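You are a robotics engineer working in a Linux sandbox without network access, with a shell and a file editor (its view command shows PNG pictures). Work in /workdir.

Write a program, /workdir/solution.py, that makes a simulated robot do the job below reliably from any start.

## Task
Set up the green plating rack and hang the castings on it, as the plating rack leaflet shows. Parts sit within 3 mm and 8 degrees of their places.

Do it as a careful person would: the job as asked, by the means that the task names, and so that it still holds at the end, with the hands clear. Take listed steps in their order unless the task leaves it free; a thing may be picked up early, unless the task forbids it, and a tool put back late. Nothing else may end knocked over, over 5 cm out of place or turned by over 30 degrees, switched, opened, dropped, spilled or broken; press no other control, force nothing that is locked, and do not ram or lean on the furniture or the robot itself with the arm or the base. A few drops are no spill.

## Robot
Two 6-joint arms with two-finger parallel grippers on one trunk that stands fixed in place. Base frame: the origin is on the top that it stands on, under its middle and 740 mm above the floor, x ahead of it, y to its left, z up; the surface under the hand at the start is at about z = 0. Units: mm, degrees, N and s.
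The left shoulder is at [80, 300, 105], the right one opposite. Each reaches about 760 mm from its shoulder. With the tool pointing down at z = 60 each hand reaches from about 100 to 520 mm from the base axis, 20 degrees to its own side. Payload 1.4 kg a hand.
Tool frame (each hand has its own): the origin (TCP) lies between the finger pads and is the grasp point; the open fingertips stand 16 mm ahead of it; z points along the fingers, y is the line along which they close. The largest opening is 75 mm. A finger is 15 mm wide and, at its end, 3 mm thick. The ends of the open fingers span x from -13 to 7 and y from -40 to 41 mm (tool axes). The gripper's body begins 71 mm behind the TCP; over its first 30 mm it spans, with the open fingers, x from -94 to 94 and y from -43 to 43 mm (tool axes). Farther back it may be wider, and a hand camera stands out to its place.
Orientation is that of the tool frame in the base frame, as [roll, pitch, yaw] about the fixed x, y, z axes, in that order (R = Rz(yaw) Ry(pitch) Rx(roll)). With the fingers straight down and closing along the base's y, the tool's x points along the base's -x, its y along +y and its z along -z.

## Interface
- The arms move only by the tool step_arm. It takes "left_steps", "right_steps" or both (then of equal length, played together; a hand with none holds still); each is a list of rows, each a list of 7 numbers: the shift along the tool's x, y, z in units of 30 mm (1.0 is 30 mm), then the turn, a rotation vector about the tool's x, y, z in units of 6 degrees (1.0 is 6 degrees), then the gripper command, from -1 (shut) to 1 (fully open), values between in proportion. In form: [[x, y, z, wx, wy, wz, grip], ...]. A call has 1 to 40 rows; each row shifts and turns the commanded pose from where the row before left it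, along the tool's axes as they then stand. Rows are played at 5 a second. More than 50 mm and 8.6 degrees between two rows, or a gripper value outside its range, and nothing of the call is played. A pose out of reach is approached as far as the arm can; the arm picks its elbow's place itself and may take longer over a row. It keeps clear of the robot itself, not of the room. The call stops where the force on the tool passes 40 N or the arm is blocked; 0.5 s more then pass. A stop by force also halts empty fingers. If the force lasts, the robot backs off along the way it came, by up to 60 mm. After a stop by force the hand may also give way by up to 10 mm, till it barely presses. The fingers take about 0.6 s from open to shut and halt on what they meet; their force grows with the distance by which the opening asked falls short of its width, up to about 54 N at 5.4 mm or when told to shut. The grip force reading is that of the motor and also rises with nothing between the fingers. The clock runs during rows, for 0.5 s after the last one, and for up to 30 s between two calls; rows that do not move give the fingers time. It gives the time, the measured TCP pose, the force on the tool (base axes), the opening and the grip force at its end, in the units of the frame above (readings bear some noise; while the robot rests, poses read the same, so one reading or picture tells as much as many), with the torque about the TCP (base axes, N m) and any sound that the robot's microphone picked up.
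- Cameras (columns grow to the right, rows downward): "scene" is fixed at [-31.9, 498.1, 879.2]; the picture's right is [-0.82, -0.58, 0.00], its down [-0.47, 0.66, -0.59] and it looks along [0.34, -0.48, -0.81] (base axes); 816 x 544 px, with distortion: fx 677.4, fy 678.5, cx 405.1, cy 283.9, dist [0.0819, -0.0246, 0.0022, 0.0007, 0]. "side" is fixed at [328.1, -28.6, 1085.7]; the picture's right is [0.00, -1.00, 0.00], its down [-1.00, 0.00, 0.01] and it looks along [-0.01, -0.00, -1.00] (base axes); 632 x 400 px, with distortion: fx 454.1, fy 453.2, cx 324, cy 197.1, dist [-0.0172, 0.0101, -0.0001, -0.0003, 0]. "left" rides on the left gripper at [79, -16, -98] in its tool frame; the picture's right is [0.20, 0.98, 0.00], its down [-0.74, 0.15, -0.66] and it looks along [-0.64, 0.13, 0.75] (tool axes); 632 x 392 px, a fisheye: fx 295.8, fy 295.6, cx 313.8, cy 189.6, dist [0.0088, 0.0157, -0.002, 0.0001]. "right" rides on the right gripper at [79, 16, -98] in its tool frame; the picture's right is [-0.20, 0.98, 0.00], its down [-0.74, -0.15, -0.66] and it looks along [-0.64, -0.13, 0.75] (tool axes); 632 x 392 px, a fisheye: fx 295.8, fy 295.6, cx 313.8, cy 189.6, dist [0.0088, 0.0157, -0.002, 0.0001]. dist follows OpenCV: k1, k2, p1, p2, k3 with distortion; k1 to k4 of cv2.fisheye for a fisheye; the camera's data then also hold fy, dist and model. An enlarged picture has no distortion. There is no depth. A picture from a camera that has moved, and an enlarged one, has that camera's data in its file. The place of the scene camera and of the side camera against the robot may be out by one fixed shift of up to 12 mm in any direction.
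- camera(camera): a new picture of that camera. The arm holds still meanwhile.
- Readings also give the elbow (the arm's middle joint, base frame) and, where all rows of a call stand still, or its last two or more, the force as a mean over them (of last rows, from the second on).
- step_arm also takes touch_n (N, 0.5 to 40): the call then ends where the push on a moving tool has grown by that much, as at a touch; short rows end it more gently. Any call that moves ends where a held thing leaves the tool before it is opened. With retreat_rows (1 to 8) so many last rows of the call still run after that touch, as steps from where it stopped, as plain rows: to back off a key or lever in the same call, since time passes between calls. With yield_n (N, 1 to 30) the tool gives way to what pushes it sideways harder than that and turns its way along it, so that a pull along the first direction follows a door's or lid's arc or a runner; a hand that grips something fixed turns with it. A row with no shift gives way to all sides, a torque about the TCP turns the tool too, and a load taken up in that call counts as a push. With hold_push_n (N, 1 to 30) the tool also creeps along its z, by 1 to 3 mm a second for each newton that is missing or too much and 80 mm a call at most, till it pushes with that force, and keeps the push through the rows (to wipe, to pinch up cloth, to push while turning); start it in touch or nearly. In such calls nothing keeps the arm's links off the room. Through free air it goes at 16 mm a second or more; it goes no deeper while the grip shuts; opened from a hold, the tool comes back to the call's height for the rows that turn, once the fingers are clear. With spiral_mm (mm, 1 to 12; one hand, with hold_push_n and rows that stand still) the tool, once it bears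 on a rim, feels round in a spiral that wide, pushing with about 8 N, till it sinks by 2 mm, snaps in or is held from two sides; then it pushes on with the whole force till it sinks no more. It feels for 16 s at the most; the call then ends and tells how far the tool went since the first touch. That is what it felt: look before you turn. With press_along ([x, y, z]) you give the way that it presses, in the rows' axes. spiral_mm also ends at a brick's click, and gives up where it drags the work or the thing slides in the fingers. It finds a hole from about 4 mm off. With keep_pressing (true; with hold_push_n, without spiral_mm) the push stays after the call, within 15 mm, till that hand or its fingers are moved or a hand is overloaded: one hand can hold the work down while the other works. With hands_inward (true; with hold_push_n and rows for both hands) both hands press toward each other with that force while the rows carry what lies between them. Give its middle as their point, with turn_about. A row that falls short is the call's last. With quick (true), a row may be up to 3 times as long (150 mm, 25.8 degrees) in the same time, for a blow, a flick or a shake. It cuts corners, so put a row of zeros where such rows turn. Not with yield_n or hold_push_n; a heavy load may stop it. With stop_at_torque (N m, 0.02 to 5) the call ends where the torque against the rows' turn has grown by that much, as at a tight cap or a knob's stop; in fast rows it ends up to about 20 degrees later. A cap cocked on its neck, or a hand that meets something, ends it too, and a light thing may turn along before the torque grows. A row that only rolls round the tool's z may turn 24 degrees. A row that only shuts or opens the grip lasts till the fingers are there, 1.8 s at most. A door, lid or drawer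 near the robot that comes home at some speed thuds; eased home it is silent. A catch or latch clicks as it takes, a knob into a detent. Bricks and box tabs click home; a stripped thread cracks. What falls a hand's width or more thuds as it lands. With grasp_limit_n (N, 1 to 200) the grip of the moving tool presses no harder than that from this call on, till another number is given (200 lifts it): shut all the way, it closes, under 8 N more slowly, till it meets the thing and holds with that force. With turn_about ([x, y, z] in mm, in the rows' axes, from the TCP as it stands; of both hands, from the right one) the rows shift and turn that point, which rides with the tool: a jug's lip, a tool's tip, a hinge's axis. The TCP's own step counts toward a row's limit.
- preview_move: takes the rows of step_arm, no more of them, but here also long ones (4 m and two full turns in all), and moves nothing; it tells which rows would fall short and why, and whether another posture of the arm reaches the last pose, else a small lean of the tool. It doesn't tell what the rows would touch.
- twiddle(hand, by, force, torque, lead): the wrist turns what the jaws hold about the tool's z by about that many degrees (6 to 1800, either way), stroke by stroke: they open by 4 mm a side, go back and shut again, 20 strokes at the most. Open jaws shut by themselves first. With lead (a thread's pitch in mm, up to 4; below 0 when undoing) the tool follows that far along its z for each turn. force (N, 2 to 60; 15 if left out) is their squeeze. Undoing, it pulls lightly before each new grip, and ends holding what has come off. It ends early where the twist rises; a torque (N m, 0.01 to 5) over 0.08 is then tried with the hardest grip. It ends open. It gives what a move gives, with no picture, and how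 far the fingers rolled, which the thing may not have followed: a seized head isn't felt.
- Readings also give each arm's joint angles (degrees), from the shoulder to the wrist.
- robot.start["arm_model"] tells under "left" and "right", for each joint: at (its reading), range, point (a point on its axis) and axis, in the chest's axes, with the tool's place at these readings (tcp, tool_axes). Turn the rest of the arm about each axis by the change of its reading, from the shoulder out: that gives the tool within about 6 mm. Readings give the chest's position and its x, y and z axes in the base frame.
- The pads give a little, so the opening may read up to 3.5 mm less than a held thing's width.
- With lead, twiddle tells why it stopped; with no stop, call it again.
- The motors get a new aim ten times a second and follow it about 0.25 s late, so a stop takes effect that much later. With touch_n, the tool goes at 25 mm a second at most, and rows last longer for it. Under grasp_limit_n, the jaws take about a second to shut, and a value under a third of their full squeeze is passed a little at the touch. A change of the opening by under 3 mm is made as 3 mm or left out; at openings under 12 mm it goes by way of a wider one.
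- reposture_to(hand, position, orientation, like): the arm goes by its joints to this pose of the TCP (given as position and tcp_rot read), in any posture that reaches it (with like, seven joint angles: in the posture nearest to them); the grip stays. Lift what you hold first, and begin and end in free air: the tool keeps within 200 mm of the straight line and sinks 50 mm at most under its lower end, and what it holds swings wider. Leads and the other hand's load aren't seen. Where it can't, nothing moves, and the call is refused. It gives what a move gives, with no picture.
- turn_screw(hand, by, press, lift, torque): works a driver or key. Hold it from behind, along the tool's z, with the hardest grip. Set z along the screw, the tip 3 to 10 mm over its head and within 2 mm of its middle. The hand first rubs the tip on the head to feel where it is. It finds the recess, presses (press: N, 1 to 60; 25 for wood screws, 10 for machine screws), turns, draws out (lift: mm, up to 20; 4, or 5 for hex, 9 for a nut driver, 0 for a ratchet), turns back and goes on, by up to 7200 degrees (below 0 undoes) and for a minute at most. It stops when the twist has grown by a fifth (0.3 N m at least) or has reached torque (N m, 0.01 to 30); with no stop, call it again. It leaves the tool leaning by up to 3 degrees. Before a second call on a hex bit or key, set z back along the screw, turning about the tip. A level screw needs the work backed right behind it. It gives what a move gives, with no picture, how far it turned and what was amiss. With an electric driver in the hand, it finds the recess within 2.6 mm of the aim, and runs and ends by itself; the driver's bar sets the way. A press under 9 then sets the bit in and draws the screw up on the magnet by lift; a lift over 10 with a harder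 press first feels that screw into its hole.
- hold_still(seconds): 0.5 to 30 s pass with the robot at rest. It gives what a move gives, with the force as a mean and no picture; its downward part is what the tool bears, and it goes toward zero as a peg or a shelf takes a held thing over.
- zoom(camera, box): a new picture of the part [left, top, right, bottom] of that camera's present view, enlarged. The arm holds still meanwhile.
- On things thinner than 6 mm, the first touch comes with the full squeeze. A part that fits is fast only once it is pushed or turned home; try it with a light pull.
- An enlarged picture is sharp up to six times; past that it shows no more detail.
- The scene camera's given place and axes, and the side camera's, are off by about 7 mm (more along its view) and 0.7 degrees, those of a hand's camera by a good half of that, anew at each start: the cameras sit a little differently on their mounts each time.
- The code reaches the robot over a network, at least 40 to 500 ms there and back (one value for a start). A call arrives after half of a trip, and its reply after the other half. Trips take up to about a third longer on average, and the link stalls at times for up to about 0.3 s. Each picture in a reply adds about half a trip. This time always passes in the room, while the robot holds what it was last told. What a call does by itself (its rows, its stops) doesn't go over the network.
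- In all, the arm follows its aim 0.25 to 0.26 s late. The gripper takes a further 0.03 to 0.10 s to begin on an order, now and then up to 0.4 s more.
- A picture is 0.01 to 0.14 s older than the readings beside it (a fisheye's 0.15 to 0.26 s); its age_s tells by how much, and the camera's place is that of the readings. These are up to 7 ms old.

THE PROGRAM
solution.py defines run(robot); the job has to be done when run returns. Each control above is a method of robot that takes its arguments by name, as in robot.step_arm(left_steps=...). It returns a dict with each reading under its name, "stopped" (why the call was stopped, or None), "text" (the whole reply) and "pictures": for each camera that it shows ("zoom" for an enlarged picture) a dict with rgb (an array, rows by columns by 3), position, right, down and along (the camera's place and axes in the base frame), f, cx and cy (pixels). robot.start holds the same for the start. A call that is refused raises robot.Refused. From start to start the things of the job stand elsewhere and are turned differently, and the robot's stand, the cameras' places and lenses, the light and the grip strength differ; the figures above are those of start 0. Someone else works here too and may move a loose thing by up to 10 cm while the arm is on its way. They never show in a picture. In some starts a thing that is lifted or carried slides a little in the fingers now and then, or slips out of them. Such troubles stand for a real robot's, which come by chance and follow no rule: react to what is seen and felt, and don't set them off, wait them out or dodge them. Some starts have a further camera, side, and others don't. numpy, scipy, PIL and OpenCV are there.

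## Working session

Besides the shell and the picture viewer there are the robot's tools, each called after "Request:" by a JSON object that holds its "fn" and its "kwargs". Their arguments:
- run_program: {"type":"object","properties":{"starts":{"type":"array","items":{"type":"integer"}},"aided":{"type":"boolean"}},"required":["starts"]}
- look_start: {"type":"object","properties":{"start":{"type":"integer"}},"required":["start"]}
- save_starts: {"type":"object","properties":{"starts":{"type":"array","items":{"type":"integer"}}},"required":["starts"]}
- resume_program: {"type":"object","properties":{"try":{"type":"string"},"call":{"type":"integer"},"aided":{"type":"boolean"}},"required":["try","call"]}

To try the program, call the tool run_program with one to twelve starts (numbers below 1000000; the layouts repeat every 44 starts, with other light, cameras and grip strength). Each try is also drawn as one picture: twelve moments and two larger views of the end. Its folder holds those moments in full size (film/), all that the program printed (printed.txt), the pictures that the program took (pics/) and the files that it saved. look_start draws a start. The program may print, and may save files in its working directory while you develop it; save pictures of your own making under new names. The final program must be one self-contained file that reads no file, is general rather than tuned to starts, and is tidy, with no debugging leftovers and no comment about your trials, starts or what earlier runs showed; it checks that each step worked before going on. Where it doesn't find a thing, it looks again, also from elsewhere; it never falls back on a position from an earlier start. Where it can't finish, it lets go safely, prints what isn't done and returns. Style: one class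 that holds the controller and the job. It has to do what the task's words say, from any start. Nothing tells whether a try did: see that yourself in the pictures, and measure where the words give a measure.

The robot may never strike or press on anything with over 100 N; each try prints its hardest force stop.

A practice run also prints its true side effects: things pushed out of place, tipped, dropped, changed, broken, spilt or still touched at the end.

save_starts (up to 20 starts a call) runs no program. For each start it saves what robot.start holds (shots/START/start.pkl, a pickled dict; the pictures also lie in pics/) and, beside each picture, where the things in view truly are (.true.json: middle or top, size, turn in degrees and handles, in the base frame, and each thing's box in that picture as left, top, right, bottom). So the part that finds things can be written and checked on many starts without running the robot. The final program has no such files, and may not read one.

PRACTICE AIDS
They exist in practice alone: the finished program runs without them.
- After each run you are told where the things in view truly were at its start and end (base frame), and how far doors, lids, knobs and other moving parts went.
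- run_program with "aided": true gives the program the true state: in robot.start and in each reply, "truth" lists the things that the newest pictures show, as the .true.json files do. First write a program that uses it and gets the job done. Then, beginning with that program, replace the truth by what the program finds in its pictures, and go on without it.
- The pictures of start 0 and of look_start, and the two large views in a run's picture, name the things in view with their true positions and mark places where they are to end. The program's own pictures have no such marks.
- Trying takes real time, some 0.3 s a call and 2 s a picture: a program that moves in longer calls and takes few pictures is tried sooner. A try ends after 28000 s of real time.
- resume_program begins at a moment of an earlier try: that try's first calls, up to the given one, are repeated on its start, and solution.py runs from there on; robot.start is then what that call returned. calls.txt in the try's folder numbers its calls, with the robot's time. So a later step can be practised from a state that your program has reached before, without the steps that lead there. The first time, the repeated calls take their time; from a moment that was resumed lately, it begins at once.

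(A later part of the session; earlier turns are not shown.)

View /workdir/runs/033_start4/pics/009_zoom.png

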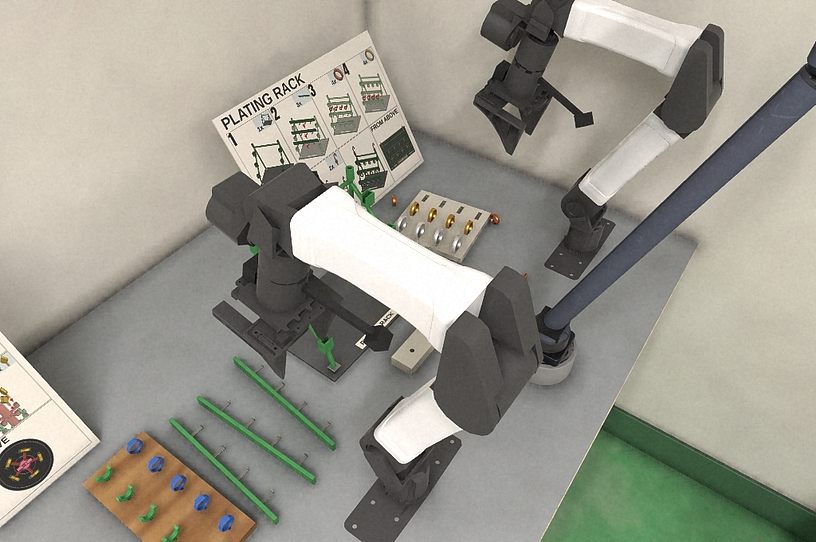

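```bash
cd /workdir && cat > a33.py <<'E'
from fake import *
D=load(sys.argv[1]);j=object.__new__(Fake);vars(j).update(D['st']);j.robot=Rb();j.n=0
print([a.q.round() for a in j.arms],j.walls)
T=Fake.travel
def tr(s,arm,goal,*a,**k):
    o=s.robot_balls([s.other(arm)]);print(arm.name,goal,s.gaps_at(arm,arm.q,o,True).round(),s.gaps_at(arm,goal,o,True).round());T(s,arm,goal,*a,**k)
Fake.travel=tr
for a in j.arms:a.q=PARKED.copy()
j.attempt(j.uncover,frame(350,0));print(OUT)
E
python3 a33.py 33.4
```

```text
[array([ 50., -25., 110.,  80.,  -1.,   0.]), array([ -0., -25., 110.,  81.,  -0.,  -0.])] [[  -0.01   -1.   -388.13]
 [   1.     -0.03 -666.5 ]
 [   1.     -0.   -676.  ]
 [   0.99    0.12 -721.38]
 [   0.08   -1.   -426.61]
 [  -0.     -1.   -392.  ]]
left [-90. -25. 110.  80.   0.   0.] [16. 16. 16. 16. 16. 16.] [16. 16. 16. 16. 16. 16.]
right [15.  5. 70. 80.  0.  0.] [16.  8. 16. 16. 16. 16.] [16. 16. 16. 16. 16. 16.]
left [ 50. -25. 110.  80.   0.   0.] [16. 16. 16. 16. 16. 16.] [16. 16. 16. 16. 16. 16.]
['no clear way for the right arm']
```

```bash
cd /workdir && cat >> a33.py <<'E'
a=j.arms[1];o=j.robot_balls([j.arms[0]]);g=np.array([15,5,70,80,0,0.])
for q in np.linspace(a.q,g,9):
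    b=j.body_balls(a,q,j.tool_pose(a,q),75);print(q.round(),j.gaps_at(a,q,o,False).round(1),b[np.argmin(b[:,1]-1.6*b[:,3])].round())
E
python3 a33.py 33.4 | tail -9
```

```text
[  0. -25. 110.  80.   0.   0.] [16.   7.8 16.  16.  16. ] [ -32. -300.  344.   50.]
[  2. -21. 105.  80.   0.   0.] [16.   5.5 16.  16.  16. ] [ -16. -302.  351.   50.]
[  4. -18. 100.  80.   0.   0.] [16.   4.3 16.  16.  16. ] [   1. -304.  357.   50.]
[  6. -14.  95.  80.   0.   0.] [16.   4.2 16.  16.  16. ] [  17. -304.  361.   50.]
[  8. -10.  90.  80.   0.   0.] [16.   5.2 16.  16.  16. ] [  34. -303.  365.   50.]
[ 9. -6. 85. 80.  0.  0.] [16.   7.4 16.  16.  16. ] [  51. -301.  367.   50.]
[11. -2. 80. 80.  0.  0.] [16.  10.6 16.  16.  16. ] [  68. -298.  369.   50.]
[13.  1. 75. 80.  0.  0.] [16. 15. 16. 16. 16.] [  85. -294.  369.   50.]
[15.  5. 70. 80.  0.  0.] [16. 16. 16. 16. 16.] [ 102. -289.  368.   50.]
```

```bash
cd /workdir && cat ed.py && cat > e1.py <<'E'
from ed import *
rep('''    def route(self, arm, goal, cautious):
        """Joint readings that lead to the goal clear of everything, or None."""
        others = self.robot_balls([self.other(arm)])
        ends = [arm.q, goal]
''','''    def route(self, arm, goal, margin, cautious=False):
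        """Joint readings that lead to the goal clear of everything, or None."""
        others = self.robot_balls([self.other(arm)])
        ends = [arm.q, goal]
''')
rep('''            needed = np.minimum(needed, 13 if cautious else np.minimum(2 + needed / 4, 9))
''','''            needed = np.minimum(needed, margin if cautious else np.minimum(2 + needed / 4, margin))
''')
rep('''        path = self.route(arm, goal, True) or self.route(arm, goal, False)
        if not path and insist:
            self.park(self.other(arm), -50 * arm.side, insist=False)
            path = self.route(arm, goal, False)
''','''        path = self.route(arm, goal, 13, True) or self.route(arm, goal, 9)
        if not path and insist:
            self.attempt(self.park, self.other(arm), -50 * arm.side, None, False)
            path = self.route(arm, goal, 9) or self.route(arm, goal, 1)
''')
rep('''            self.stand_by(arm, sorted(postures, key=functools.partial(cost, arm)))''','''            self.attempt(self.stand_by, arm, sorted(postures, key=functools.partial(cost, arm)))''')
E
python3 e1.py; python3 chk.py; cat a31.py | head -20; python3 - <<'E'
import cv2,numpy as np
r=[np.hstack([cv2.resize(cv2.imread(f'/workdir/shots/{n}/pics/000_{c}.png'),(750,490)) for c in('scene','side')]) for n in (27,23)]
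cv2.imwrite('/workdir/m.png',np.vstack(r))
E
```

```text
import glob
def rep(a,b,n=1):
    hit=[f for f in glob.glob('/workdir/src/*') if a in open(f).read()]
    assert len(hit)==1,(len(hit),a[:70]);s=open(hit[0]).read();assert n==0 or s.count(a)==n,(s.count(a),a[:70]);open(hit[0],'w').write(s.replace(a,b))
def span(a,z,b):
    hit=[f for f in glob.glob('/workdir/src/p*') if a in open(f).read()];assert len(hit)==1,(len(hit),a[:70])
    s=open(hit[0]).read();assert s.count(a)==1,a;i=s.index(a);j=s.index(z,i+1) if z else len(s);open(hit[0],'w').write(s[:i]+b+s[j:])
undefined set() unused set()
{'setback'} unused {'_'}
from fake import *
j=make(sys.argv[1]);tr=Fake.travel;names=['table','walls','clutter','others']+[x.kind for x in j.things]+['body']
def travel(s,arm,goal,*a,**k):
    q=arm.q
    try: tr(s,arm,goal,*a,**k)
    except Setback:
        o=s.robot_balls([s.other(arm)])
        for x in [q,goal]+[goal+np.array(d) for d in ([0,-1,0,0,0,0],[0,-2,0,0,0,0],[0,-4,0,0,0,0],[0,-7,0,0,0,0],[0,-15,0,0,0,0],[2,-1,0,0,0,0],[6,-3,0,0,0,0],[6,-20,0,0,0,0])]:
            G=s.gaps_at(arm,x,o,False);print(arm.name,x.round(),s.tool_pose(arm,x)[:3,3].round(),{names[n]:float(round(G[n],1)) for n in np.flatnonzero(G<15)},bool(arm.held))
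        print(s.other(arm).q,[f.name for f in traceback.extract_stack()[-5:-1]]);show([mapim(s,2)],1);sys.exit()
import traceback
Fake.travel=travel
for k in range(5): j.complete([s for s in j.seats if s.kind in PARTS[:k+1]])
```

View /workdir/m.png

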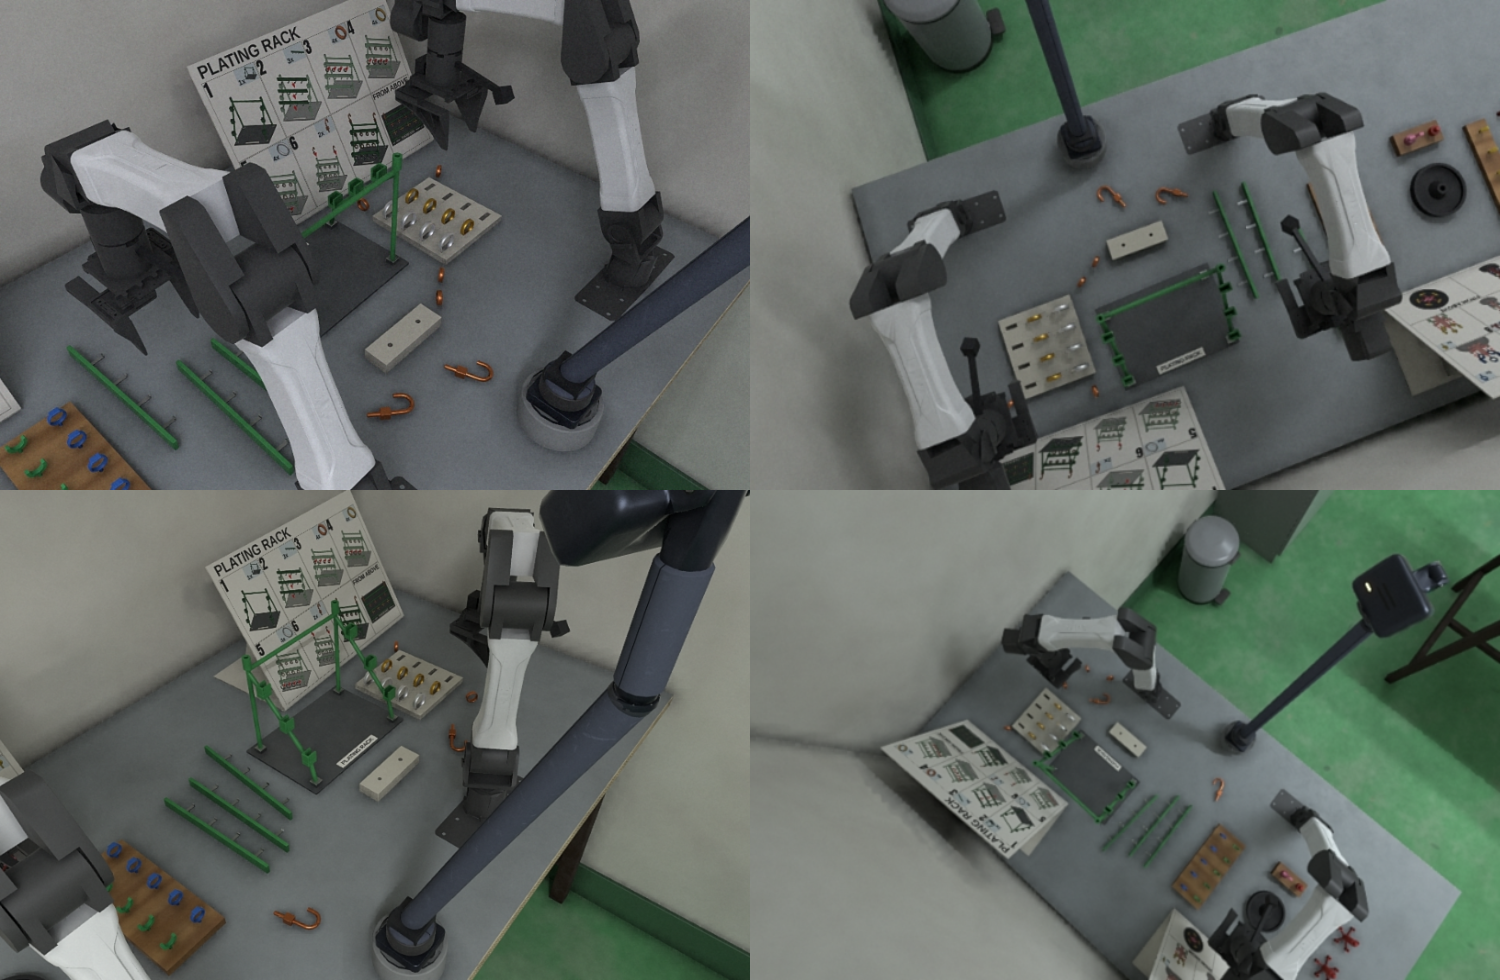

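```bash
cd /workdir && cat src/p0.py
```

```text
"""Sets up the plating rack: three bars, twelve castings and two hooks.

Every thing is found by fitting the outline of its shape to enlarged pictures.  The rack's frame doubles as the
gauge by which the arms and the cameras are calibrated.  Lengths are in mm, angles in degrees, poses are 4 x 4.
"""
import functools
import itertools
from types import SimpleNamespace as Bag

import cv2
import numpy as np
from numpy.linalg import inv, norm
from scipy import ndimage
from scipy.sparse.csgraph import dijkstra
from scipy.spatial import ConvexHull
from scipy.spatial.distance import cdist
from scipy.spatial.transform import Rotation

# ---------------------------------------------------------------- poses and kinematics

UP = np.array([0., 0., 1.])
JOINTS = [((60, 300, 104.9), 2), ((20, 0, 0), 1), ((0, 0, 264), 1), ((-60, 0, 245), 1), ((0, 0, 74), 0),
          ((0, 0, 0), 2)]  # each joint's offset from the one before, and its axis
TCP = np.array([44, 0, 166.27])
LOWEST = np.array([-148., -88, 25, -88, -84, -118])
HIGHEST = np.array([148., 118, 175, 88, 84, 118])


def unit(v):
    v = np.asarray(v, float)
    return v / (norm(v, axis=-1, keepdims=True) + 1e-12)


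def frame(x=0., y=0., z=0., rx=0., ry=0., rz=0.):
    """The pose with this position and rotation vector."""
    pose = np.eye(4)
    pose[:3, :3] = cv2.Rodrigues(np.radians([rx, ry, rz]))[0]
    pose[:3, 3] = x, y, z
    return pose


def twist(pose):
    """The six numbers from which frame() makes this pose."""
    return np.r_[pose[:3, 3], np.degrees(cv2.Rodrigues(pose[:3, :3].copy())[0].ravel())]


def apply(pose, points):
    return np.asarray(points, float) @ pose[:3, :3].T + pose[:3, 3]


def heading(pose):
    return np.degrees(np.arctan2(pose[1, 0], pose[0, 0]))


def carrier(about):
    """Takes a small motion from the frame `about` into the frame in which that is given."""
    carry = np.kron(np.eye(2), about[:3, :3])
    carry[:3, 3:] = np.radians(np.cross(about[:3, 3], about[:3, :3].T).T)
    return carry


def spread(sigmas, about=np.eye(4)):
    """The covariance of a small motion whose six parts are independent in the frame `about`."""
    return carrier(about) @ np.diag(np.square(sigmas)) @ carrier(about).T


def chain(side, q):
    """The frames of the six joints and of the tool."""
    pose, frames = np.eye(4), []
    for (offset, axis), angle in zip(JOINTS, np.radians(q)):
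        step, a, b = np.eye(4), (axis + 1) % 3, (axis + 2) % 3
        step[a, a] = step[b, b] = np.cos(angle)
        step[b, a], step[a, b] = np.sin(angle), -np.sin(angle)
        step[:3, 3] = offset[0], side * offset[1], offset[2]
        pose = pose @ step
        frames.append(pose)
    tool = pose.copy()
    tool[:3, 3] = apply(pose, TCP)
    return np.array(frames + [tool])


def joint_axes(frames):
    return np.array([pose[:3, axis] for pose, (_, axis) in zip(frames, JOINTS)])


def jacobian(frames, point):
    """Shift of `point` and turn of the tool, in base axes, for a degree of each joint."""
    axes = joint_axes(frames)
    return np.vstack([np.radians(np.cross(axes, point - frames[:6, :3, 3])).T, axes.T])


def gravity(frames):
    """The rough torque (N m) that the arm's own weight puts on each joint."""
    at = frames[:6, :3, 3]
    masses = np.array([0, 1.4, 1., .8, 0, .8])
    centres = np.vstack([(at[:5] + at[1:]) / 2, apply(frames[5], [3, 0, 70])])
    levers = np.einsum('jk,jkc->jc', np.triu(np.tile(masses, (6, 1))), centres[None] - at[:, None])
    return 9.81e-3 * (np.cross(UP, levers) * joint_axes(frames)).sum(1)


def angles_for(side, pose):
    """The joint angles for one tool pose or a stack of them; NaN where it is out of reach."""
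    axes = pose[..., :3, :3]
    wrist = pose[..., :3, 3] - axes @ TCP - np.multiply(JOINTS[0][0], [1, side, 1])
    swing = np.arctan2(wrist[..., 1], wrist[..., 0])
    cos, sin = np.cos(swing)[..., None], np.sin(swing)[..., None]
    out, across = cos * axes[..., 0, :] + sin * axes[..., 1, :], cos * axes[..., 1, :] - sin * axes[..., 0, :]
    pitch = np.arctan2(out[..., 2], axes[..., 2, 2]) % (2 * np.pi)
    reach = np.hypot(wrist[..., 0], wrist[..., 1]) - 20 - 74 * np.sin(pitch)
    height = wrist[..., 2] - 74 * np.cos(pitch)
    upper, fore = 264, np.hypot(60, 245)
    bend = (reach ** 2 + height ** 2 - upper ** 2 - fore ** 2) / (2 * upper * fore)
    bend = np.arccos(np.where(abs(bend) <= 1, bend, np.nan))
    shoulder = np.arctan2(reach, height) - np.arctan2(fore * np.sin(bend), upper + fore * np.cos(bend))
    elbow = bend + np.arctan2(60, 245)
    return np.degrees(np.stack([swing, shoulder, elbow, pitch - shoulder - elbow,
                                -np.arcsin(np.clip(across[..., 2], -1, 1)),
                                np.arctan2(across[..., 0], across[..., 1])], -1))


def leeway(q):
    """How many degrees are left to the nearest joint limit."""
    return np.nan_to_num(np.minimum(q - LOWEST, HIGHEST - q), nan=-99.).min(-1)

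Run 021: bar sight fails only because side face is grey + 1.5px too strict at 5px/mm. dbg.pkl must stay <40MB (restarts).
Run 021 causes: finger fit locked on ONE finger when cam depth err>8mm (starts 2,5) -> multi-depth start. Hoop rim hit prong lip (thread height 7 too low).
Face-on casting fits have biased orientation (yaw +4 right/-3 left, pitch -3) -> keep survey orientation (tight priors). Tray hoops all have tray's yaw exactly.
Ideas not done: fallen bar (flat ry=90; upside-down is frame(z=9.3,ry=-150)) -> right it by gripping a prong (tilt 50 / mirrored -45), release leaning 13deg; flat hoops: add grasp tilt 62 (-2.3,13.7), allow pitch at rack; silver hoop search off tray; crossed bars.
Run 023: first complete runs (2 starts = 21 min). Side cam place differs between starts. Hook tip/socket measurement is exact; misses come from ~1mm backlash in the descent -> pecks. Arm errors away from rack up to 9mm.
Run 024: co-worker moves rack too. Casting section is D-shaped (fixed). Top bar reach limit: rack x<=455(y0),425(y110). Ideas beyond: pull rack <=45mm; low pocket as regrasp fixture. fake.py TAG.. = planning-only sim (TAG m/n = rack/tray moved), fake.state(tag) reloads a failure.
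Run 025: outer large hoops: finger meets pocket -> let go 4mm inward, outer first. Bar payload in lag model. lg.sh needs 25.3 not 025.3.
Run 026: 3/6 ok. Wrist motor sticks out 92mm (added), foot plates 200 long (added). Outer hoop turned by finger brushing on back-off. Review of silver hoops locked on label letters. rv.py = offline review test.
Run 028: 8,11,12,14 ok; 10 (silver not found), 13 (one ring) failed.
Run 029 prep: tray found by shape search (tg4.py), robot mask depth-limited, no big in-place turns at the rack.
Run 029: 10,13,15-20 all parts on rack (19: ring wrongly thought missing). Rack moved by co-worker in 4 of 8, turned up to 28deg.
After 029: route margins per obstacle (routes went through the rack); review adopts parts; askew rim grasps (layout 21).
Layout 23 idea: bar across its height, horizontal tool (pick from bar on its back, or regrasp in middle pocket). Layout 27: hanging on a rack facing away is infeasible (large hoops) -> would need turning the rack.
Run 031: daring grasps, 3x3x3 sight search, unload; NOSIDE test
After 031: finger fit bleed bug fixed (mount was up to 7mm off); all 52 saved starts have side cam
```

```bash
cd /workdir && cp -r src old/src_033 && cat > e1.py <<'E'
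from ed import *
rep('''SHIFTING_GRASPS = {kind''','''SLIDING_GRASPS = [grasp(frame(rz=90 * end), tilt, -1, 8, 6, abs(tilt) / 20) for tilt in (0, -18, 18, 35) for end in (1, -1)]
SHIFTING_GRASPS = {kind''')
rep('''    def survey(self):
        """Looks afresh, from one stance of the arms after another, until every loose part is known."""''','''    def survey(self, thorough=False):
        """Looks afresh, from one stance of the arms after another, until every loose part is known."""''')
rep('''                    if not any(self.missing(kind) for kind in PARTS):
                        self.map_clutter()''','''                    if not thorough and not any(self.missing(kind) for kind in PARTS):
                        self.map_clutter()''')
rep('''    # ------------------------------------------------------------ the job

''','''    # ------------------------------------------------------------ a rack that stands awkwardly

    def slide_path(self):
        """Poses by which the rack can slide over the bare table to where it stands handier, facing the robot."""
        free = self.open_table | (box_distance(apply(inv(self.rack.pose), MAP_CELLS), PLATE) < 14)
        for thing in self.things:
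            if thing is not self.rack and not thing.seat:
                free[map_cells(apply(thing.pose, SHAPES[thing.kind].balls[:, :3]))] = False
        room = ndimage.distance_transform_edt(free & (self.clutter_depth < 0)) * MAP_CELL
        places = np.moveaxis(np.mgrid[-150:151:10, -250:251:10, -180:180:7.5], 0, -1) + self.errors[-3:]
        start, rim = tuple(np.array(places.shape[:3]) // 2), brick(PLATE, -PLATE, 8).edges[:, :3]
        gaps = np.stack([room[map_cells((places[:, :, :1] + apply(frame(rz=yaw), rim)).reshape(-1, 3))]
                         .reshape(*places.shape[:2], -1).min(-1) for yaw in places[0, 0, :, 2]], -1)
        tolls = np.where((gaps >= min(10, gaps[start])) & (abs(places[..., 0] - 400) < 150), 400 / (gaps + 1) ** 2, 1e6)
        tolls[[0, -1]] = tolls[:, [0, -1]] = 1e6
        steps = np.moveaxis(np.mgrid[-1:2, -1:2, -1:2], 0, -1)
        awkward = np.maximum(abs((places - [355, 0, 0] + [999, 999, 180]) % [1998, 1998, 360] - [999, 999, 180]) - [45, 110, 5], 0)
        final = costs = awkward @ [1, .6, 3] + tolls
        for _ in range(120):
            costs = np.minimum(final, tolls + ndimage.grey_erosion(costs, structure=-norm(steps, axis=-1), mode='wrap'))
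        path = [start]
        while costs[path[-1]] < final[path[-1]]:
            around = [(tuple((path[-1] + step) % costs.shape), norm(step)) for step in steps.reshape(-1, 3) if step.any()]
            path.append(min(around, key=lambda pair: costs[pair[0]] + pair[1])[0])
        return [frame(*places[cell][:2], rz=places[cell][2]) for cell in path[1:]]

    def slide_rack(self):
        """Slides the rack, by a bar that sits in it, as far along its path as one hand can follow."""
        self.survey(thorough=True)
        path, options = self.slide_path(), []
        riders = [thing for thing in self.things if thing is self.rack or thing.seat]
        for bar, arm, grasp in itertools.product(self.seated('bar')[-1:], self.arms, SLIDING_GRASPS):
            def follows(pose):
                tool = pose @ bar.seat.pose @ grasp.pose
                q = self.solve(arm, tool)
                return leeway(q) > 4 and self.body_gap(arm, q) > arm.body_room and self.gap(self.body_balls(arm, q, tool, 16), MAST, riders) > 5

            if reach := self.best_reach(arm, 'bar', bar.pose, grasp, True, bar):
                stroke = list(itertools.takewhile(follows, path))
                options.append(Bag(bar=bar, arm=arm, grasp=grasp, stroke=stroke, cost=(grasp.cost + reach.cost) / 4 - len(stroke)))
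        choice = cheapest(option for option in options if option.stroke)
        if not choice:
            raise Setback('the rack cannot be slid to a handier place')
        arm, raised = choice.arm, frame(z=3) @ choice.bar.seat.pose
        self.pick(arm, choice.bar, choice.grasp)
        for first in range(0, len(choice.stroke), 2):
            poses = choice.stroke[first:first + 2]
            tools = [pose @ raised @ inv(arm.hold) for pose in poses]
            self.make_way(arm, tools[-1])
            self.glide(arm, tools, free=False)
            self.move_rack_to(self.tool_pose(arm) @ arm.hold @ inv(raised))
            self.sight_rack(arm)
        self.bring(arm, choice.bar.seat.pose, pace=3., free=False)
        self.let_go(arm)
        self.in_doubt = True

    # ------------------------------------------------------------ the job

''')
rep('''POCKET_DEPTH = 15.''','''POCKET_DEPTH = 15.
PLATE = np.array([85., 125., 4.])  # half its length and width, and its thickness''')
E
python3 e1.py; python3 chk.py; cat > a34.py <<'E'
from fake import *
Fake.survey=lambda s,thorough=0:s.uncover(s.rack.pose)
ims=[]
for tag in sys.argv[1:]:
    j=make(tag);print(tag,j.errors[-3:],[t.pose[:2,3].round() for t in j.loose('bar')])
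    j.complete(j.seats[:2]);print([t.pose[:2,3].round() for t in j.loose('bar')])
    j.open_table=j.clutter_depth<-8
    for k in range(3):
        t=time.time();P=j.slide_path();print(len(P),P and (P[-1][:2,3].round(),round(heading(P[-1]))),round(time.time()-t,1))
        if not P: break
        if not k:
            im=mapim(j,2)[::-1,::-1].copy()
            for p in P[::2]+P[-1:]: cv2.polylines(im,[((apply(p,PLATE*[[1,1,0],[1,-1,0],[-1,-1,0],[-1,1,0]])[:,:2]-MAP_LOW)[:,::-1]/2).astype(np.int32)],True,(255,255,0) if p is P[-1] else (120,120,0))
            ims.append(im[::-1,::-1].copy())
        print(j.attempt(j.slide_rack),j.busy and j.busy.name,j.errors[-3:].round(),OUT);OUT.clear()
show(ims,2)
E
python3 a34.py 27 23
```

```text
undefined set() unused {'slide_rack'}
{'setback'} unused {'_'}
27 [ 404.   41. -178.] [array([300., 228.]), array([303., 287.]), array([432., 366.])]
[array([432., 366.])]
25 (array([384., 111.]), 2) 0.6
True right [434. 131. 122.] ['via b', 'via b']
16 (array([384., 111.]), 2) 0.7
True left [384. 111.   2.] []
0 [] 0.7
23 [ 381. -273.   -1.] [array([407., -94.]), array([367., -33.]), array([363.,  18.])]
[array([407., -94.])]
1 (array([ 381., -263.]), -1) 0.6
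False right [ 381. -273.   -1.] ['the rack cannot be slid to a handier place']
1 (array([ 381., -263.]), -1) 0.6
False right [ 381. -273.   -1.] ['the rack cannot be slid to a handier place']
1 (array([ 381., -263.]), -1) 0.6
False right [ 381. -273.   -1.] ['the rack cannot be slid to a handier place']
```

View /workdir/m.png

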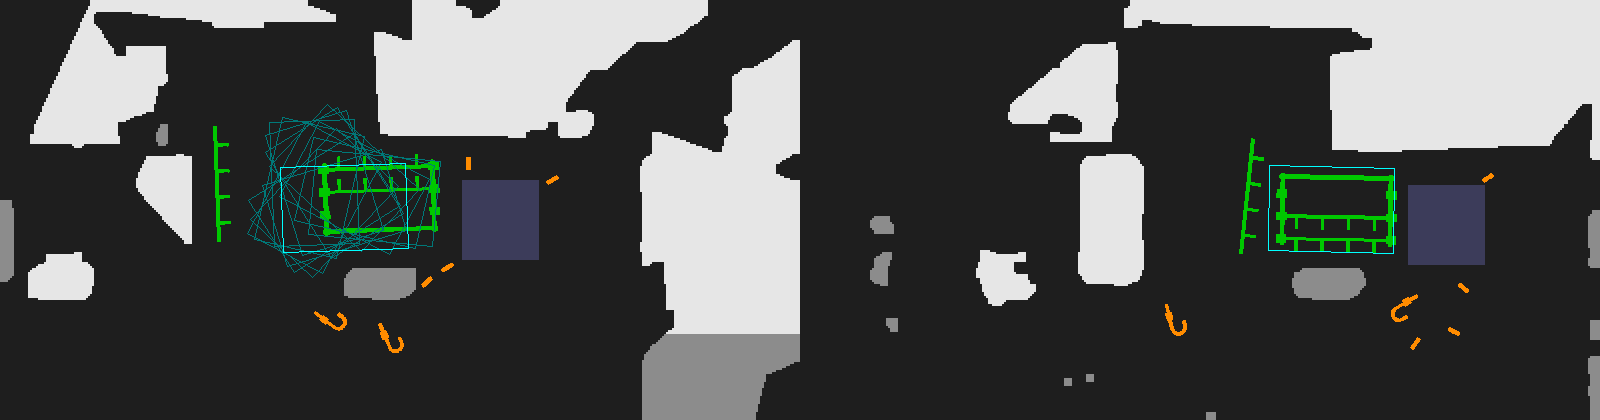

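```bash
cd /workdir && cat > e1.py <<'E'
from ed import *
rep('''    def slide_rack(self):
        """Slides the rack, by a bar that sits in it, as far along its path as one hand can follow."""
        self.survey(thorough=True)
        path, options = self.slide_path(), []
        riders = [thing for thing in self.things if thing is self.rack or thing.seat]
''','''    def slide_rack(self, path):
        """Slides the rack, by a bar that sits in it, as far along a path as one hand can follow."""
        options, riders = [], [thing for thing in self.things if thing is self.rack or thing.seat]
''')
rep('''        self.let_go(arm)
        self.in_doubt = True

''','''        self.let_go(arm)

    def stands_handy(self):
        return all(any(self.best_seating(arm, seat, grasp) for grasp in GRASPS[seat.kind] for arm in self.arms)
                   for seat in self.seats if not seat.thing)

    def rearrange(self):
        """Slides and turns the rack until it faces the robot within its reach."""
        for _ in range(4):
            self.survey(thorough=True)
            if len(path := self.slide_path()) < 2:
                break
            self.slide_rack(path)

''')
rep('''.get(seat.kind, self.shift_casting)(seat)
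''','''.get(seat.kind, self.shift_casting)(seat)
        elif seat is self.seats[2] and seat.attempts < 5 and not self.stands_handy():
            self.rearrange()
''')
rep("'shift_casting','review'","'shift_casting','review','slide_rack','rearrange'")
E
python3 e1.py; python3 chk.py; cat > t2.py <<'E'
NOSIDE=False;MAXBAD=3;ATTEMPTS=10
def main(j):
    for a in j.arms: j.raise_arm(a)
    j.get_ready();j.complete(j.seats[:3])
E
sed -i 's/NOSIDE=True/NOSIDE=False/' t.py; ./mk.sh t2.py
```

```text
undefined set() unused set()
{'setback'} unused {'_'}
2379 solution.py
```

Request:
{"fn": "run_program", "kwargs": {"starts": [27], "aided": true}}

```text
start 27: the program ran to its end; ended at 1371 s after 629 calls; force stops 0; side effects: none; picture: runs/034_start27/film.png
truly, at the start (base frame, mm): plating rack frame middle [404.0, 41.0, 108.0], turned 92.0 degrees; pronged bar middle [300.0, 217.0, 9.0], turned 2.0 degrees; pronged bar middle [303.0, 276.0, 9.0], turned -1.0 degrees; pronged bar middle [432.0, 355.0, 9.0], turned 2.0 degrees; cast ring middle [236.0, -54.0, 12.0], turned 134.0 degrees; cast ring middle [473.0, -137.0, 12.0], turned -180.0 degrees; cast ring middle [440.0, -305.0, 12.0], turned 119.0 degrees; cast ring middle [265.0, -95.0, 12.0], turned 122.0 degrees; cast medium hoop middle [300.0, -206.0, 20.0], turned -90.0 degrees; cast medium hoop middle [340.0, -206.0, 20.0], turned -90.0 degrees; cast medium hoop middle [380.0, -205.0, 20.0], turned -90.0 degrees; cast medium hoop middle [420.0, -205.0, 20.0], turned -90.0 degrees; cast large hoop middle [300.0, -150.0, 23.0], turned -90.0 degrees; cast large hoop middle [340.0, -150.0, 23.0], turned -90.0 degrees; cast large hoop middle [380.0, -149.0, 23.0], turned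 -90.0 degrees; cast large hoop middle [420.0, -149.0, 23.0], turned -90.0 degrees
truly, at the end (base frame, mm): plating rack frame middle [404.0, 41.0, 108.0], turned 92.0 degrees; pronged bar middle [430.0, 42.0, 121.0], turned 92.0 degrees; pronged bar middle [385.0, 39.0, 171.0], turned 92.0 degrees; pronged bar middle [475.0, 44.0, 71.0], turned 92.0 degrees; cast ring middle [236.0, -54.0, 12.0], turned 134.0 degrees; cast ring middle [473.0, -137.0, 12.0], turned -180.0 degrees; cast ring middle [440.0, -305.0, 12.0], turned 119.0 degrees; cast ring middle [265.0, -95.0, 12.0], turned 122.0 degrees; cast medium hoop middle [300.0, -206.0, 20.0], turned -90.0 degrees; cast medium hoop middle [340.0, -206.0, 20.0], turned -90.0 degrees; cast medium hoop middle [380.0, -205.0, 20.0], turned -90.0 degrees; cast medium hoop middle [420.0, -205.0, 20.0], turned -90.0 degrees; cast large hoop middle [300.0, -150.0, 23.0], turned -90.0 degrees; cast large hoop middle [340.0, -150.0, 23.0], turned -90.0 degrees; cast large hoop middle [380.0, -149.0, 23.0], turned -90.0 degrees; cast large hoop middle [420.0, -149.0, 23.0], turned -90.0 degrees
b0.8/1 b0.3/1 b1.7/1 r- r- r- r- m- m- m- m- l- l- l- l- h- h-
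```

```bash
cd /workdir && cat sm.sh w.sh; grep -nE "PRINT|rearrange|slide_rack|RACK MOVED|-> |seat_part|CRASH" runs/034_start27/log.txt | grep -v settle | cut -c1-150 | head -40
```

```text
#!/bin/bash
./lg.sh $1 | grep -E "TOUCH|PRINT|text|BLOCKED|take_out|shift_cast|turn_hook|Error|via \(|MOVED" | grep -v '!! [a-z]' | sed -E 's/ F \[.*//; s/^\[[0-9]+\] REVIEW (.)[a-z ]*/\1/; s/PRINT //; s/ hoop//; s/grasp.*via/via/; s/ degrees//; s/the arm would meet//; s/ yaw / y/; s/ TRUE (.*) [-0-9.]+\]/ T\1]/; s/array//' | grep -v "arm stopped" | cut -c1-${2:-110} | awk '{printf "%s; ",$0}' | cut -c1-${3:-2500}; echo
#!/bin/bash
# w.sh RUN from to [width]
./lg.sh $1 | awk -F'[][]' -v a=$2 -v b=$3 '$2>=a && $2<=b' | grep -v "\] rack \[" | cut -c1-${4:-130}
89:[62 137s/111]   -> left [442. 363.   9.] grasp [ -0.  42.  11. 104. 104. -38.] via (array([ 260., -320.,    9.]), 30) 20.8
108:[78 197s/159] PRINT the left arm stopped: a row fell short 
159:[115 280s/238]   -> left [485. 360.   9.] grasp [ -0.  42.  11. 104. 104. -38.] via (array([ 260., -320.,    9.]), 0) 22.1
176:[131 344s/289] PRINT something is in the way of the bar 
232:[169 418s/362]   -> right [ 170. -127.    9.] grasp [   0.    5.   12.  116. -116.   21.] via (array([ 215., -200.,    9.]), 180) 8.4
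250:[188 479s/409]   -> left [ 215. -195.    9.] grasp [  -0.  -64.   13. -114.  114.   24.] via False 5.4
262:[199 510s/430] seat_part left bar
295:[217 556s/477]   -> left [306. 226.   9.] grasp [   0.   -5.   12. -116. -116.  -21.] via (array([485., 240.,   9.]), -150) 23.2
312:[234 609s/521]   -> left [483. 239.   9.] grasp [  -0.  -51.   12. -108.  108.   33.] via False 8.5
323:[244 634s/537] seat_part left bar
353:[257 663s/577] !! seat_part the bar has shifted in the left hand
354:[257 663s/577] PRINT the bar has shifted in the left hand 
407:[292 734s/656]   -> left [485. 322.   9.] grasp [  -0.  -64.   13. -114.  114.   24.] via False 7.7
418:[301 759s/673] seat_part left bar
450:[317 796s/722] rearrange
499:[369 894s/820] rearrange
553:[424 982s/915] rearrange
603:[476 1067s/1009] rearrange
702:[556 1189s/1148]   -> left [310. 285.   9.] grasp [  0.  -1.  14. 127. 127.   0.] via (array([260., 240.,   9.]), 150) 11.2
719:[572 1236s/1184]   -> right [260. 240.   9.] grasp [ -0.  51.  12. 108. 108. -33.] via False 8.8
732:[582 1262s/1206] seat_part right bar
```

```bash
cd /workdir && ./w.sh 34.27 62 135 140 | grep -v identify | grep -v find_tray | head -70; cat > a35.py <<'E'
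from fake import *
D=load(sys.argv[1]);j=object.__new__(Fake);vars(j).update(D['st']);j.robot=Rb()
im=mapim(j,2);im[cv2.resize(j.open_table.astype(np.uint8),None,fx=2,fy=2)[::-1,::-1]>0,2]+=60
show([im],1)
E
python3 a35.py 34.27
```

```text
[62] plan bar
[62] -> left [442 363 9.] grasp [0 42 11 104 104 -38.] via (array([260., -320., 9.]), 30) 20.8
[62] pick left bar 
[62] travel right
[64] travel left
[66] fit#56 part cbar .83 n258 [434.9 363.2 8 92.1]
[66] CORRECT left [400 362 21.] [6.9 0 1.2] [4.3 -.8 .3]
[66] is [432.0, 355.0, 9.0, 2.0, 0]
[68] fit#57 part cbar .88 n256 [439.6 361.5 7.9 91.8]
[68] is [432.0, 355.0, 9.0, 2.0, 0]
[71] settle 2 [-1.5 .2 -1.2 0 0 -.1] -> [-.2 .5 -.2 0 .2 -.2] F [-2.2, .1, 1.0]
[72] grip 0 5.3 
[74] fit#58 held cbar .87 n224 [.13 -2.61 .42 -.81 .05 -.15]
[74] set_down left
[74] travel right
[75] travel left
[75] travel right
[78] text ['left : row 24 (row 24: the arm would meet the other arm; short by 4.0 mm and .0 degrees)']
[78] !! travel the left arm stopped: a row fell short
[78] !! set_down the left arm stopped: a row fell short
[78] PRINT the left arm stopped: a row fell short 
[78] recover
[78] set_down left
[78] travel right
[79] travel left
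[84] settle 0 [-.5 -1.9 1.2 -.1 -.2 -.3] -> [-.5 -1.9 1.2 -.1 -.2 -.3] F [.0, .6, .4]
[87] TOUCH -1.3 [.3 -.4 1.5 0 -.4 .1] F [-1.3, -.4, 6.6]
[89] grip 20.0 20.5 
[90] survey
[90] travel left
[92] travel right
[95] fit#59 check_rack frame v44scene .94 n400 [1.87 -1.42 -.12 -.03 .02 .26]
[95] fit#60 check_rack frame v45side .86 n594 [3.04 -.85 -.07 -.01 0 .15]
[106] travel left
[107] travel right
[115] plan bar
[115] -> left [485 360 9.] grasp [0 42 11 104 104 -38.] via (array([260., -320., 9.]), 0) 22.1
[115] pick left bar 
[116] travel left
[118] fit#96 part cbar .83 n265 [482.7 360.5 9 90.5]
[118] CORRECT left [444 360 21.] [2.7 0 .3] [1 -.2 .1]
[118] is [475.0, 353.0, 9.0, 1.0, 0]
[120] fit#97 part cbar .89 n257 [483.8 359.8 8.6 90.5]
[120] is [475.0, 353.0, 9.0, 1.0, 0]
[122] settle 1 [-1.9 .6 -1 0 -.1 .2] -> [-.2 .3 .2 .1 .1 -.1] F [-1.9, .2, 1.2]
[123] grip 0 5.3 
[125] fit#98 held cbar .83 n225 [-.37 -.4 .17 -.02 -.33 .05]
[125] set_down left
[125] travel right
[126] travel left
[130] settle 0 [-.6 .5 6.6 -.4 0 -.1] -> [-.6 .5 6.6 -.4 0 -.1] F [3.1, -6.7, -1.1]
[131] TOUCH 12.3 [-9 .3 -8.6 -.1 -.9 .2] F [2.3, -1.9, 7.9]
[131] !! set_down something is in the way of the bar
[131] PRINT something is in the way of the bar 
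[131] recover
[133] settle 1 [-.2 .7 -10.6 1 .4 -.] -> [-.6 1.4 1.4 0 .1 .1] F [4.6, -10.1, -.1]
[133] set_down left
[133] travel right
[134] travel left
```

View /workdir/runs/034_start27/film.png

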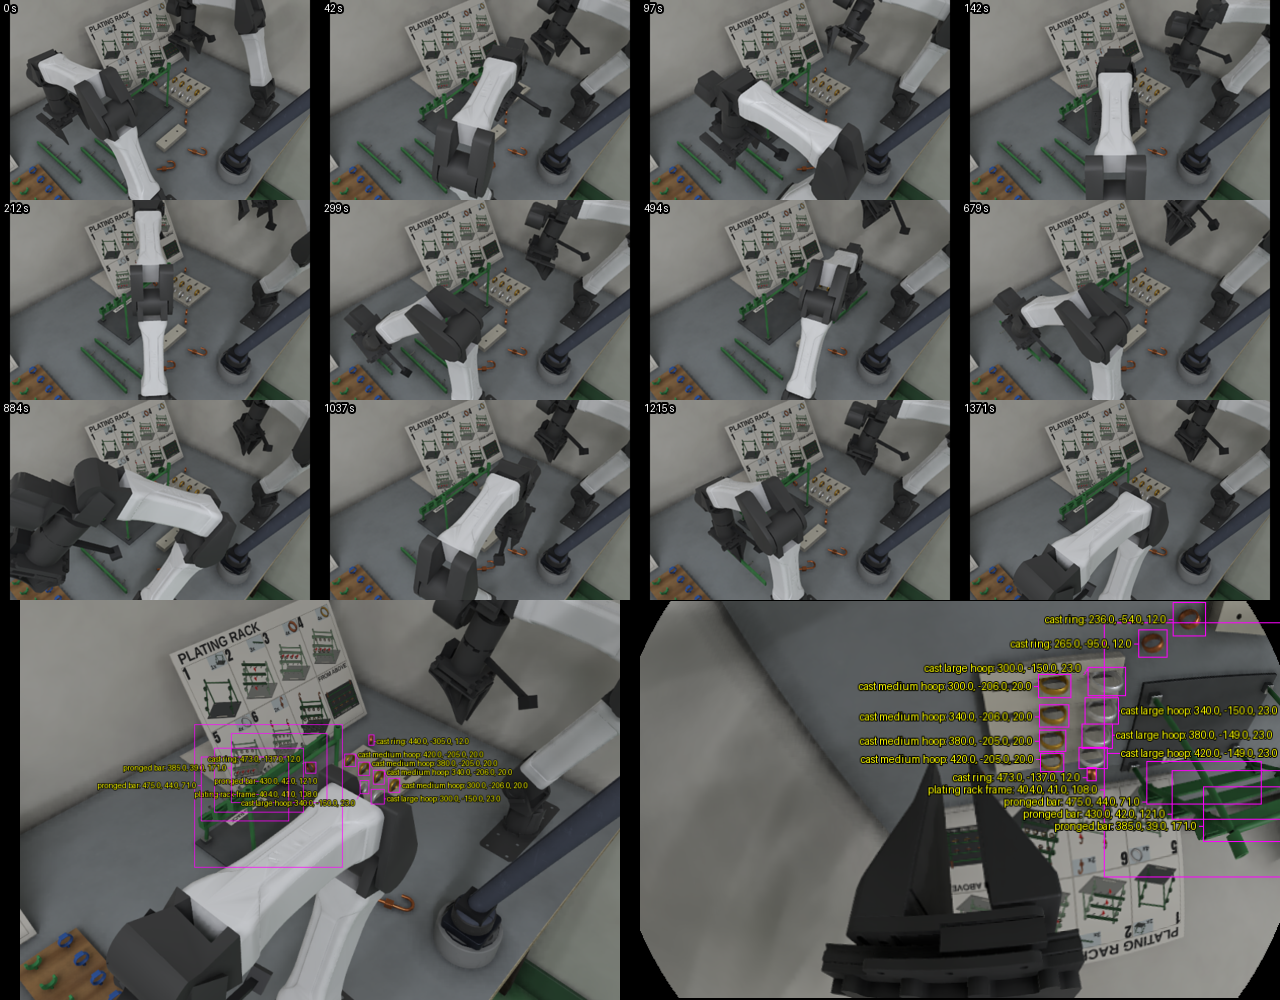

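View /workdir/m.png

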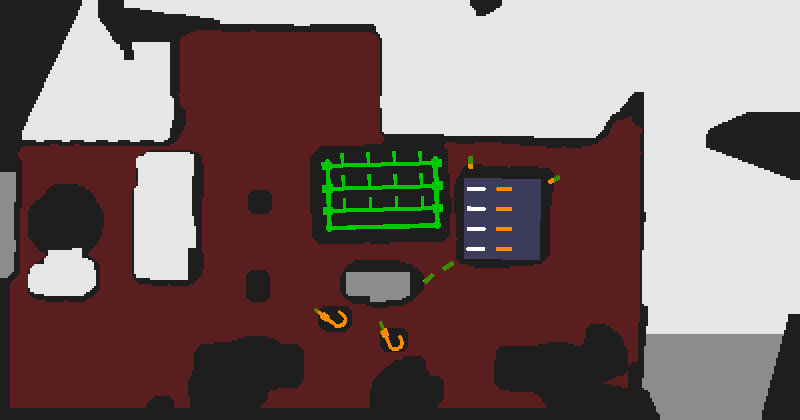

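```bash
cd /workdir && cat > e1.py <<'E'
from ed import *
rep('''        options = [pick for thing in self.loose(kind) for pick in picks(thing, thing.pose, finals)]
        if not finals or any(pick.cost < TIGHT for pick in options):
            return cheapest(options)
        for thing in self.loose(kind):
''','''        things = sorted(self.loose(kind), key=lambda thing: norm((thing.pose - self.rack.pose)[:2, 3]))
        if kind == 'bar' and seat.attempts < 4 and not self.daring and not self.stands_handy():
            things = things[:1]  # makes room for sliding the rack
        options = [pick for thing in things for pick in picks(thing, thing.pose, finals)]
        if not finals or any(pick.cost < TIGHT for pick in options):
            return cheapest(options)
        for thing in things:
''')
rep('''        elif seat is self.seats[2] and seat.attempts < 5 and not self.stands_handy():''','''        elif self.seats[1].thing and len(self.riders()) <= 4 and seat.attempts < 3 and not self.stands_handy():''')
span('''        options, riders = [], [thing''','''        choice = cheapest(option for option in options if option.stroke)''','''        options, bar = [], self.seats[2].thing or self.seats[1].thing

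        def follows(arm, tool):
            q = self.solve(arm, tool)
            return (leeway(q) > 4 and self.body_gap(arm, q) > arm.body_room
                    and self.gap(self.body_balls(arm, q, tool, 16), MAST, self.riders()) > 5)

        for arm, grasp in itertools.product(self.arms, SLIDING_GRASPS):
            if reach := self.best_reach(arm, 'bar', bar.pose, grasp, True, bar):
                stroke = list(itertools.takewhile(lambda pose: follows(arm, pose @ bar.seat.pose @ grasp.pose), path))
                options.append(Bag(arm=arm, grasp=grasp, stroke=stroke, cost=(grasp.cost + reach.cost) / 4 - len(stroke)))
''')
rep("choice.bar","bar",0)
rep('''    def missing(self, kind):''','''    def riders(self):
        """The rack and all that is on it."""
        return [thing for thing in self.things if thing is self.rack or thing.seat]

    def missing(self, kind):''')
E
python3 e1.py; python3 chk.py; python3 - <<'E'
s=open('/workdir/fake.py').read()
s=s.replace("def survey(s): s.in_doubt=False;s.uncover(s.rack.pose)","""def survey(s,thorough=False):
        s.in_doubt=False;s.uncover(s.rack.pose)
        if thorough: s.open_table=(s.clutter_depth<-8)&((MAP_CELLS[...,:2]@s.walls[:,:2].T+s.walls[:,2]<-8).all(-1))
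    def slide_rack(s,p): super().slide_rack(p);OUT.append('slid %s'%s.errors[-3:].round())""")
open('/workdir/fake.py','w').write(s)
E
./fk.sh 23 27
```

```text
undefined set() unused set()
{'setback'} unused {'_'}
2
27 [384, 111, 2] ok 60s slid [434. 131. 122.], slid [384. 111.   2.], 
23 [381, -143, -1] ok 104s slid [ 381. -143.   -1.], T b x3, T r, 
```

```bash
cd /workdir && ./mk.sh t2.py
```

```text
2387 solution.py
```

Request:
{"fn": "run_program", "kwargs": {"starts": [23], "aided": true}}

```text
start 23: the program ran to its end; ended at 491 s after 250 calls; force stops 0; side effects: none; picture: runs/035_start23/film.png
truly, at the start (base frame, mm): plating rack frame middle [381.0, -273.0, 108.0], turned -91.0 degrees; pronged bar middle [406.0, -105.0, 9.0], turned -6.0 degrees; pronged bar middle [367.0, -44.0, 9.0], turned -1.0 degrees; pronged bar middle [363.0, 7.0, 9.0], turned 1.0 degrees; cast ring middle [224.0, -527.0, 12.0], turned -130.0 degrees; cast ring middle [113.0, -431.0, 12.0], turned -35.0 degrees; cast ring middle [444.0, -576.0, 12.0], turned 123.0 degrees; cast ring middle [137.0, -508.0, 12.0], turned -118.0 degrees; cast medium hoop middle [290.0, -497.0, 20.0], turned -90.0 degrees; cast medium hoop middle [330.0, -497.0, 20.0], turned -90.0 degrees; cast medium hoop middle [370.0, -497.0, 20.0], turned -90.0 degrees; cast medium hoop middle [410.0, -497.0, 20.0], turned -90.0 degrees; cast large hoop middle [290.0, -441.0, 23.0], turned -90.0 degrees; cast large hoop middle [330.0, -441.0, 23.0], turned -90.0 degrees; cast large hoop middle [370.0, -441.0, 23.0], turned -90.0 degrees; cast large hoop middle [410.0, -441.0, 23.0], turned -90.0 degrees
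truly, at the end (base frame, mm): plating rack frame middle [381.0, -273.0, 108.0], turned -91.0 degrees; pronged bar middle [309.0, -272.0, 71.0], turned -91.0 degrees; pronged bar middle [354.0, -272.0, 121.0], turned -91.0 degrees; pronged bar middle [363.0, 7.0, 9.0], turned 1.0 degrees; cast ring middle [224.0, -527.0, 12.0], turned -130.0 degrees; cast ring middle [113.0, -431.0, 12.0], turned -35.0 degrees; cast ring middle [444.0, -576.0, 12.0], turned 123.0 degrees; cast ring middle [137.0, -508.0, 12.0], turned -118.0 degrees; cast medium hoop middle [290.0, -497.0, 20.0], turned -90.0 degrees; cast medium hoop middle [330.0, -497.0, 20.0], turned -90.0 degrees; cast medium hoop middle [370.0, -497.0, 20.0], turned -90.0 degrees; cast medium hoop middle [410.0, -497.0, 20.0], turned -90.0 degrees; cast large hoop middle [290.0, -441.0, 23.0], turned -90.0 degrees; cast large hoop middle [330.0, -441.0, 23.0], turned -90.0 degrees; cast large hoop middle [370.0, -441.0, 23.0], turned -90.0 degrees; cast large hoop middle [410.0, -441.0, 23.0], turned -90.0 degrees
                                              ^^^^^^^^^^^^^^^^^^^^^^^^
KeyError: 'enough'

b0.7/0 b0.6/1 b- r- r- r- r- m- m- m- m- l- l- l- l- h- h-
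```

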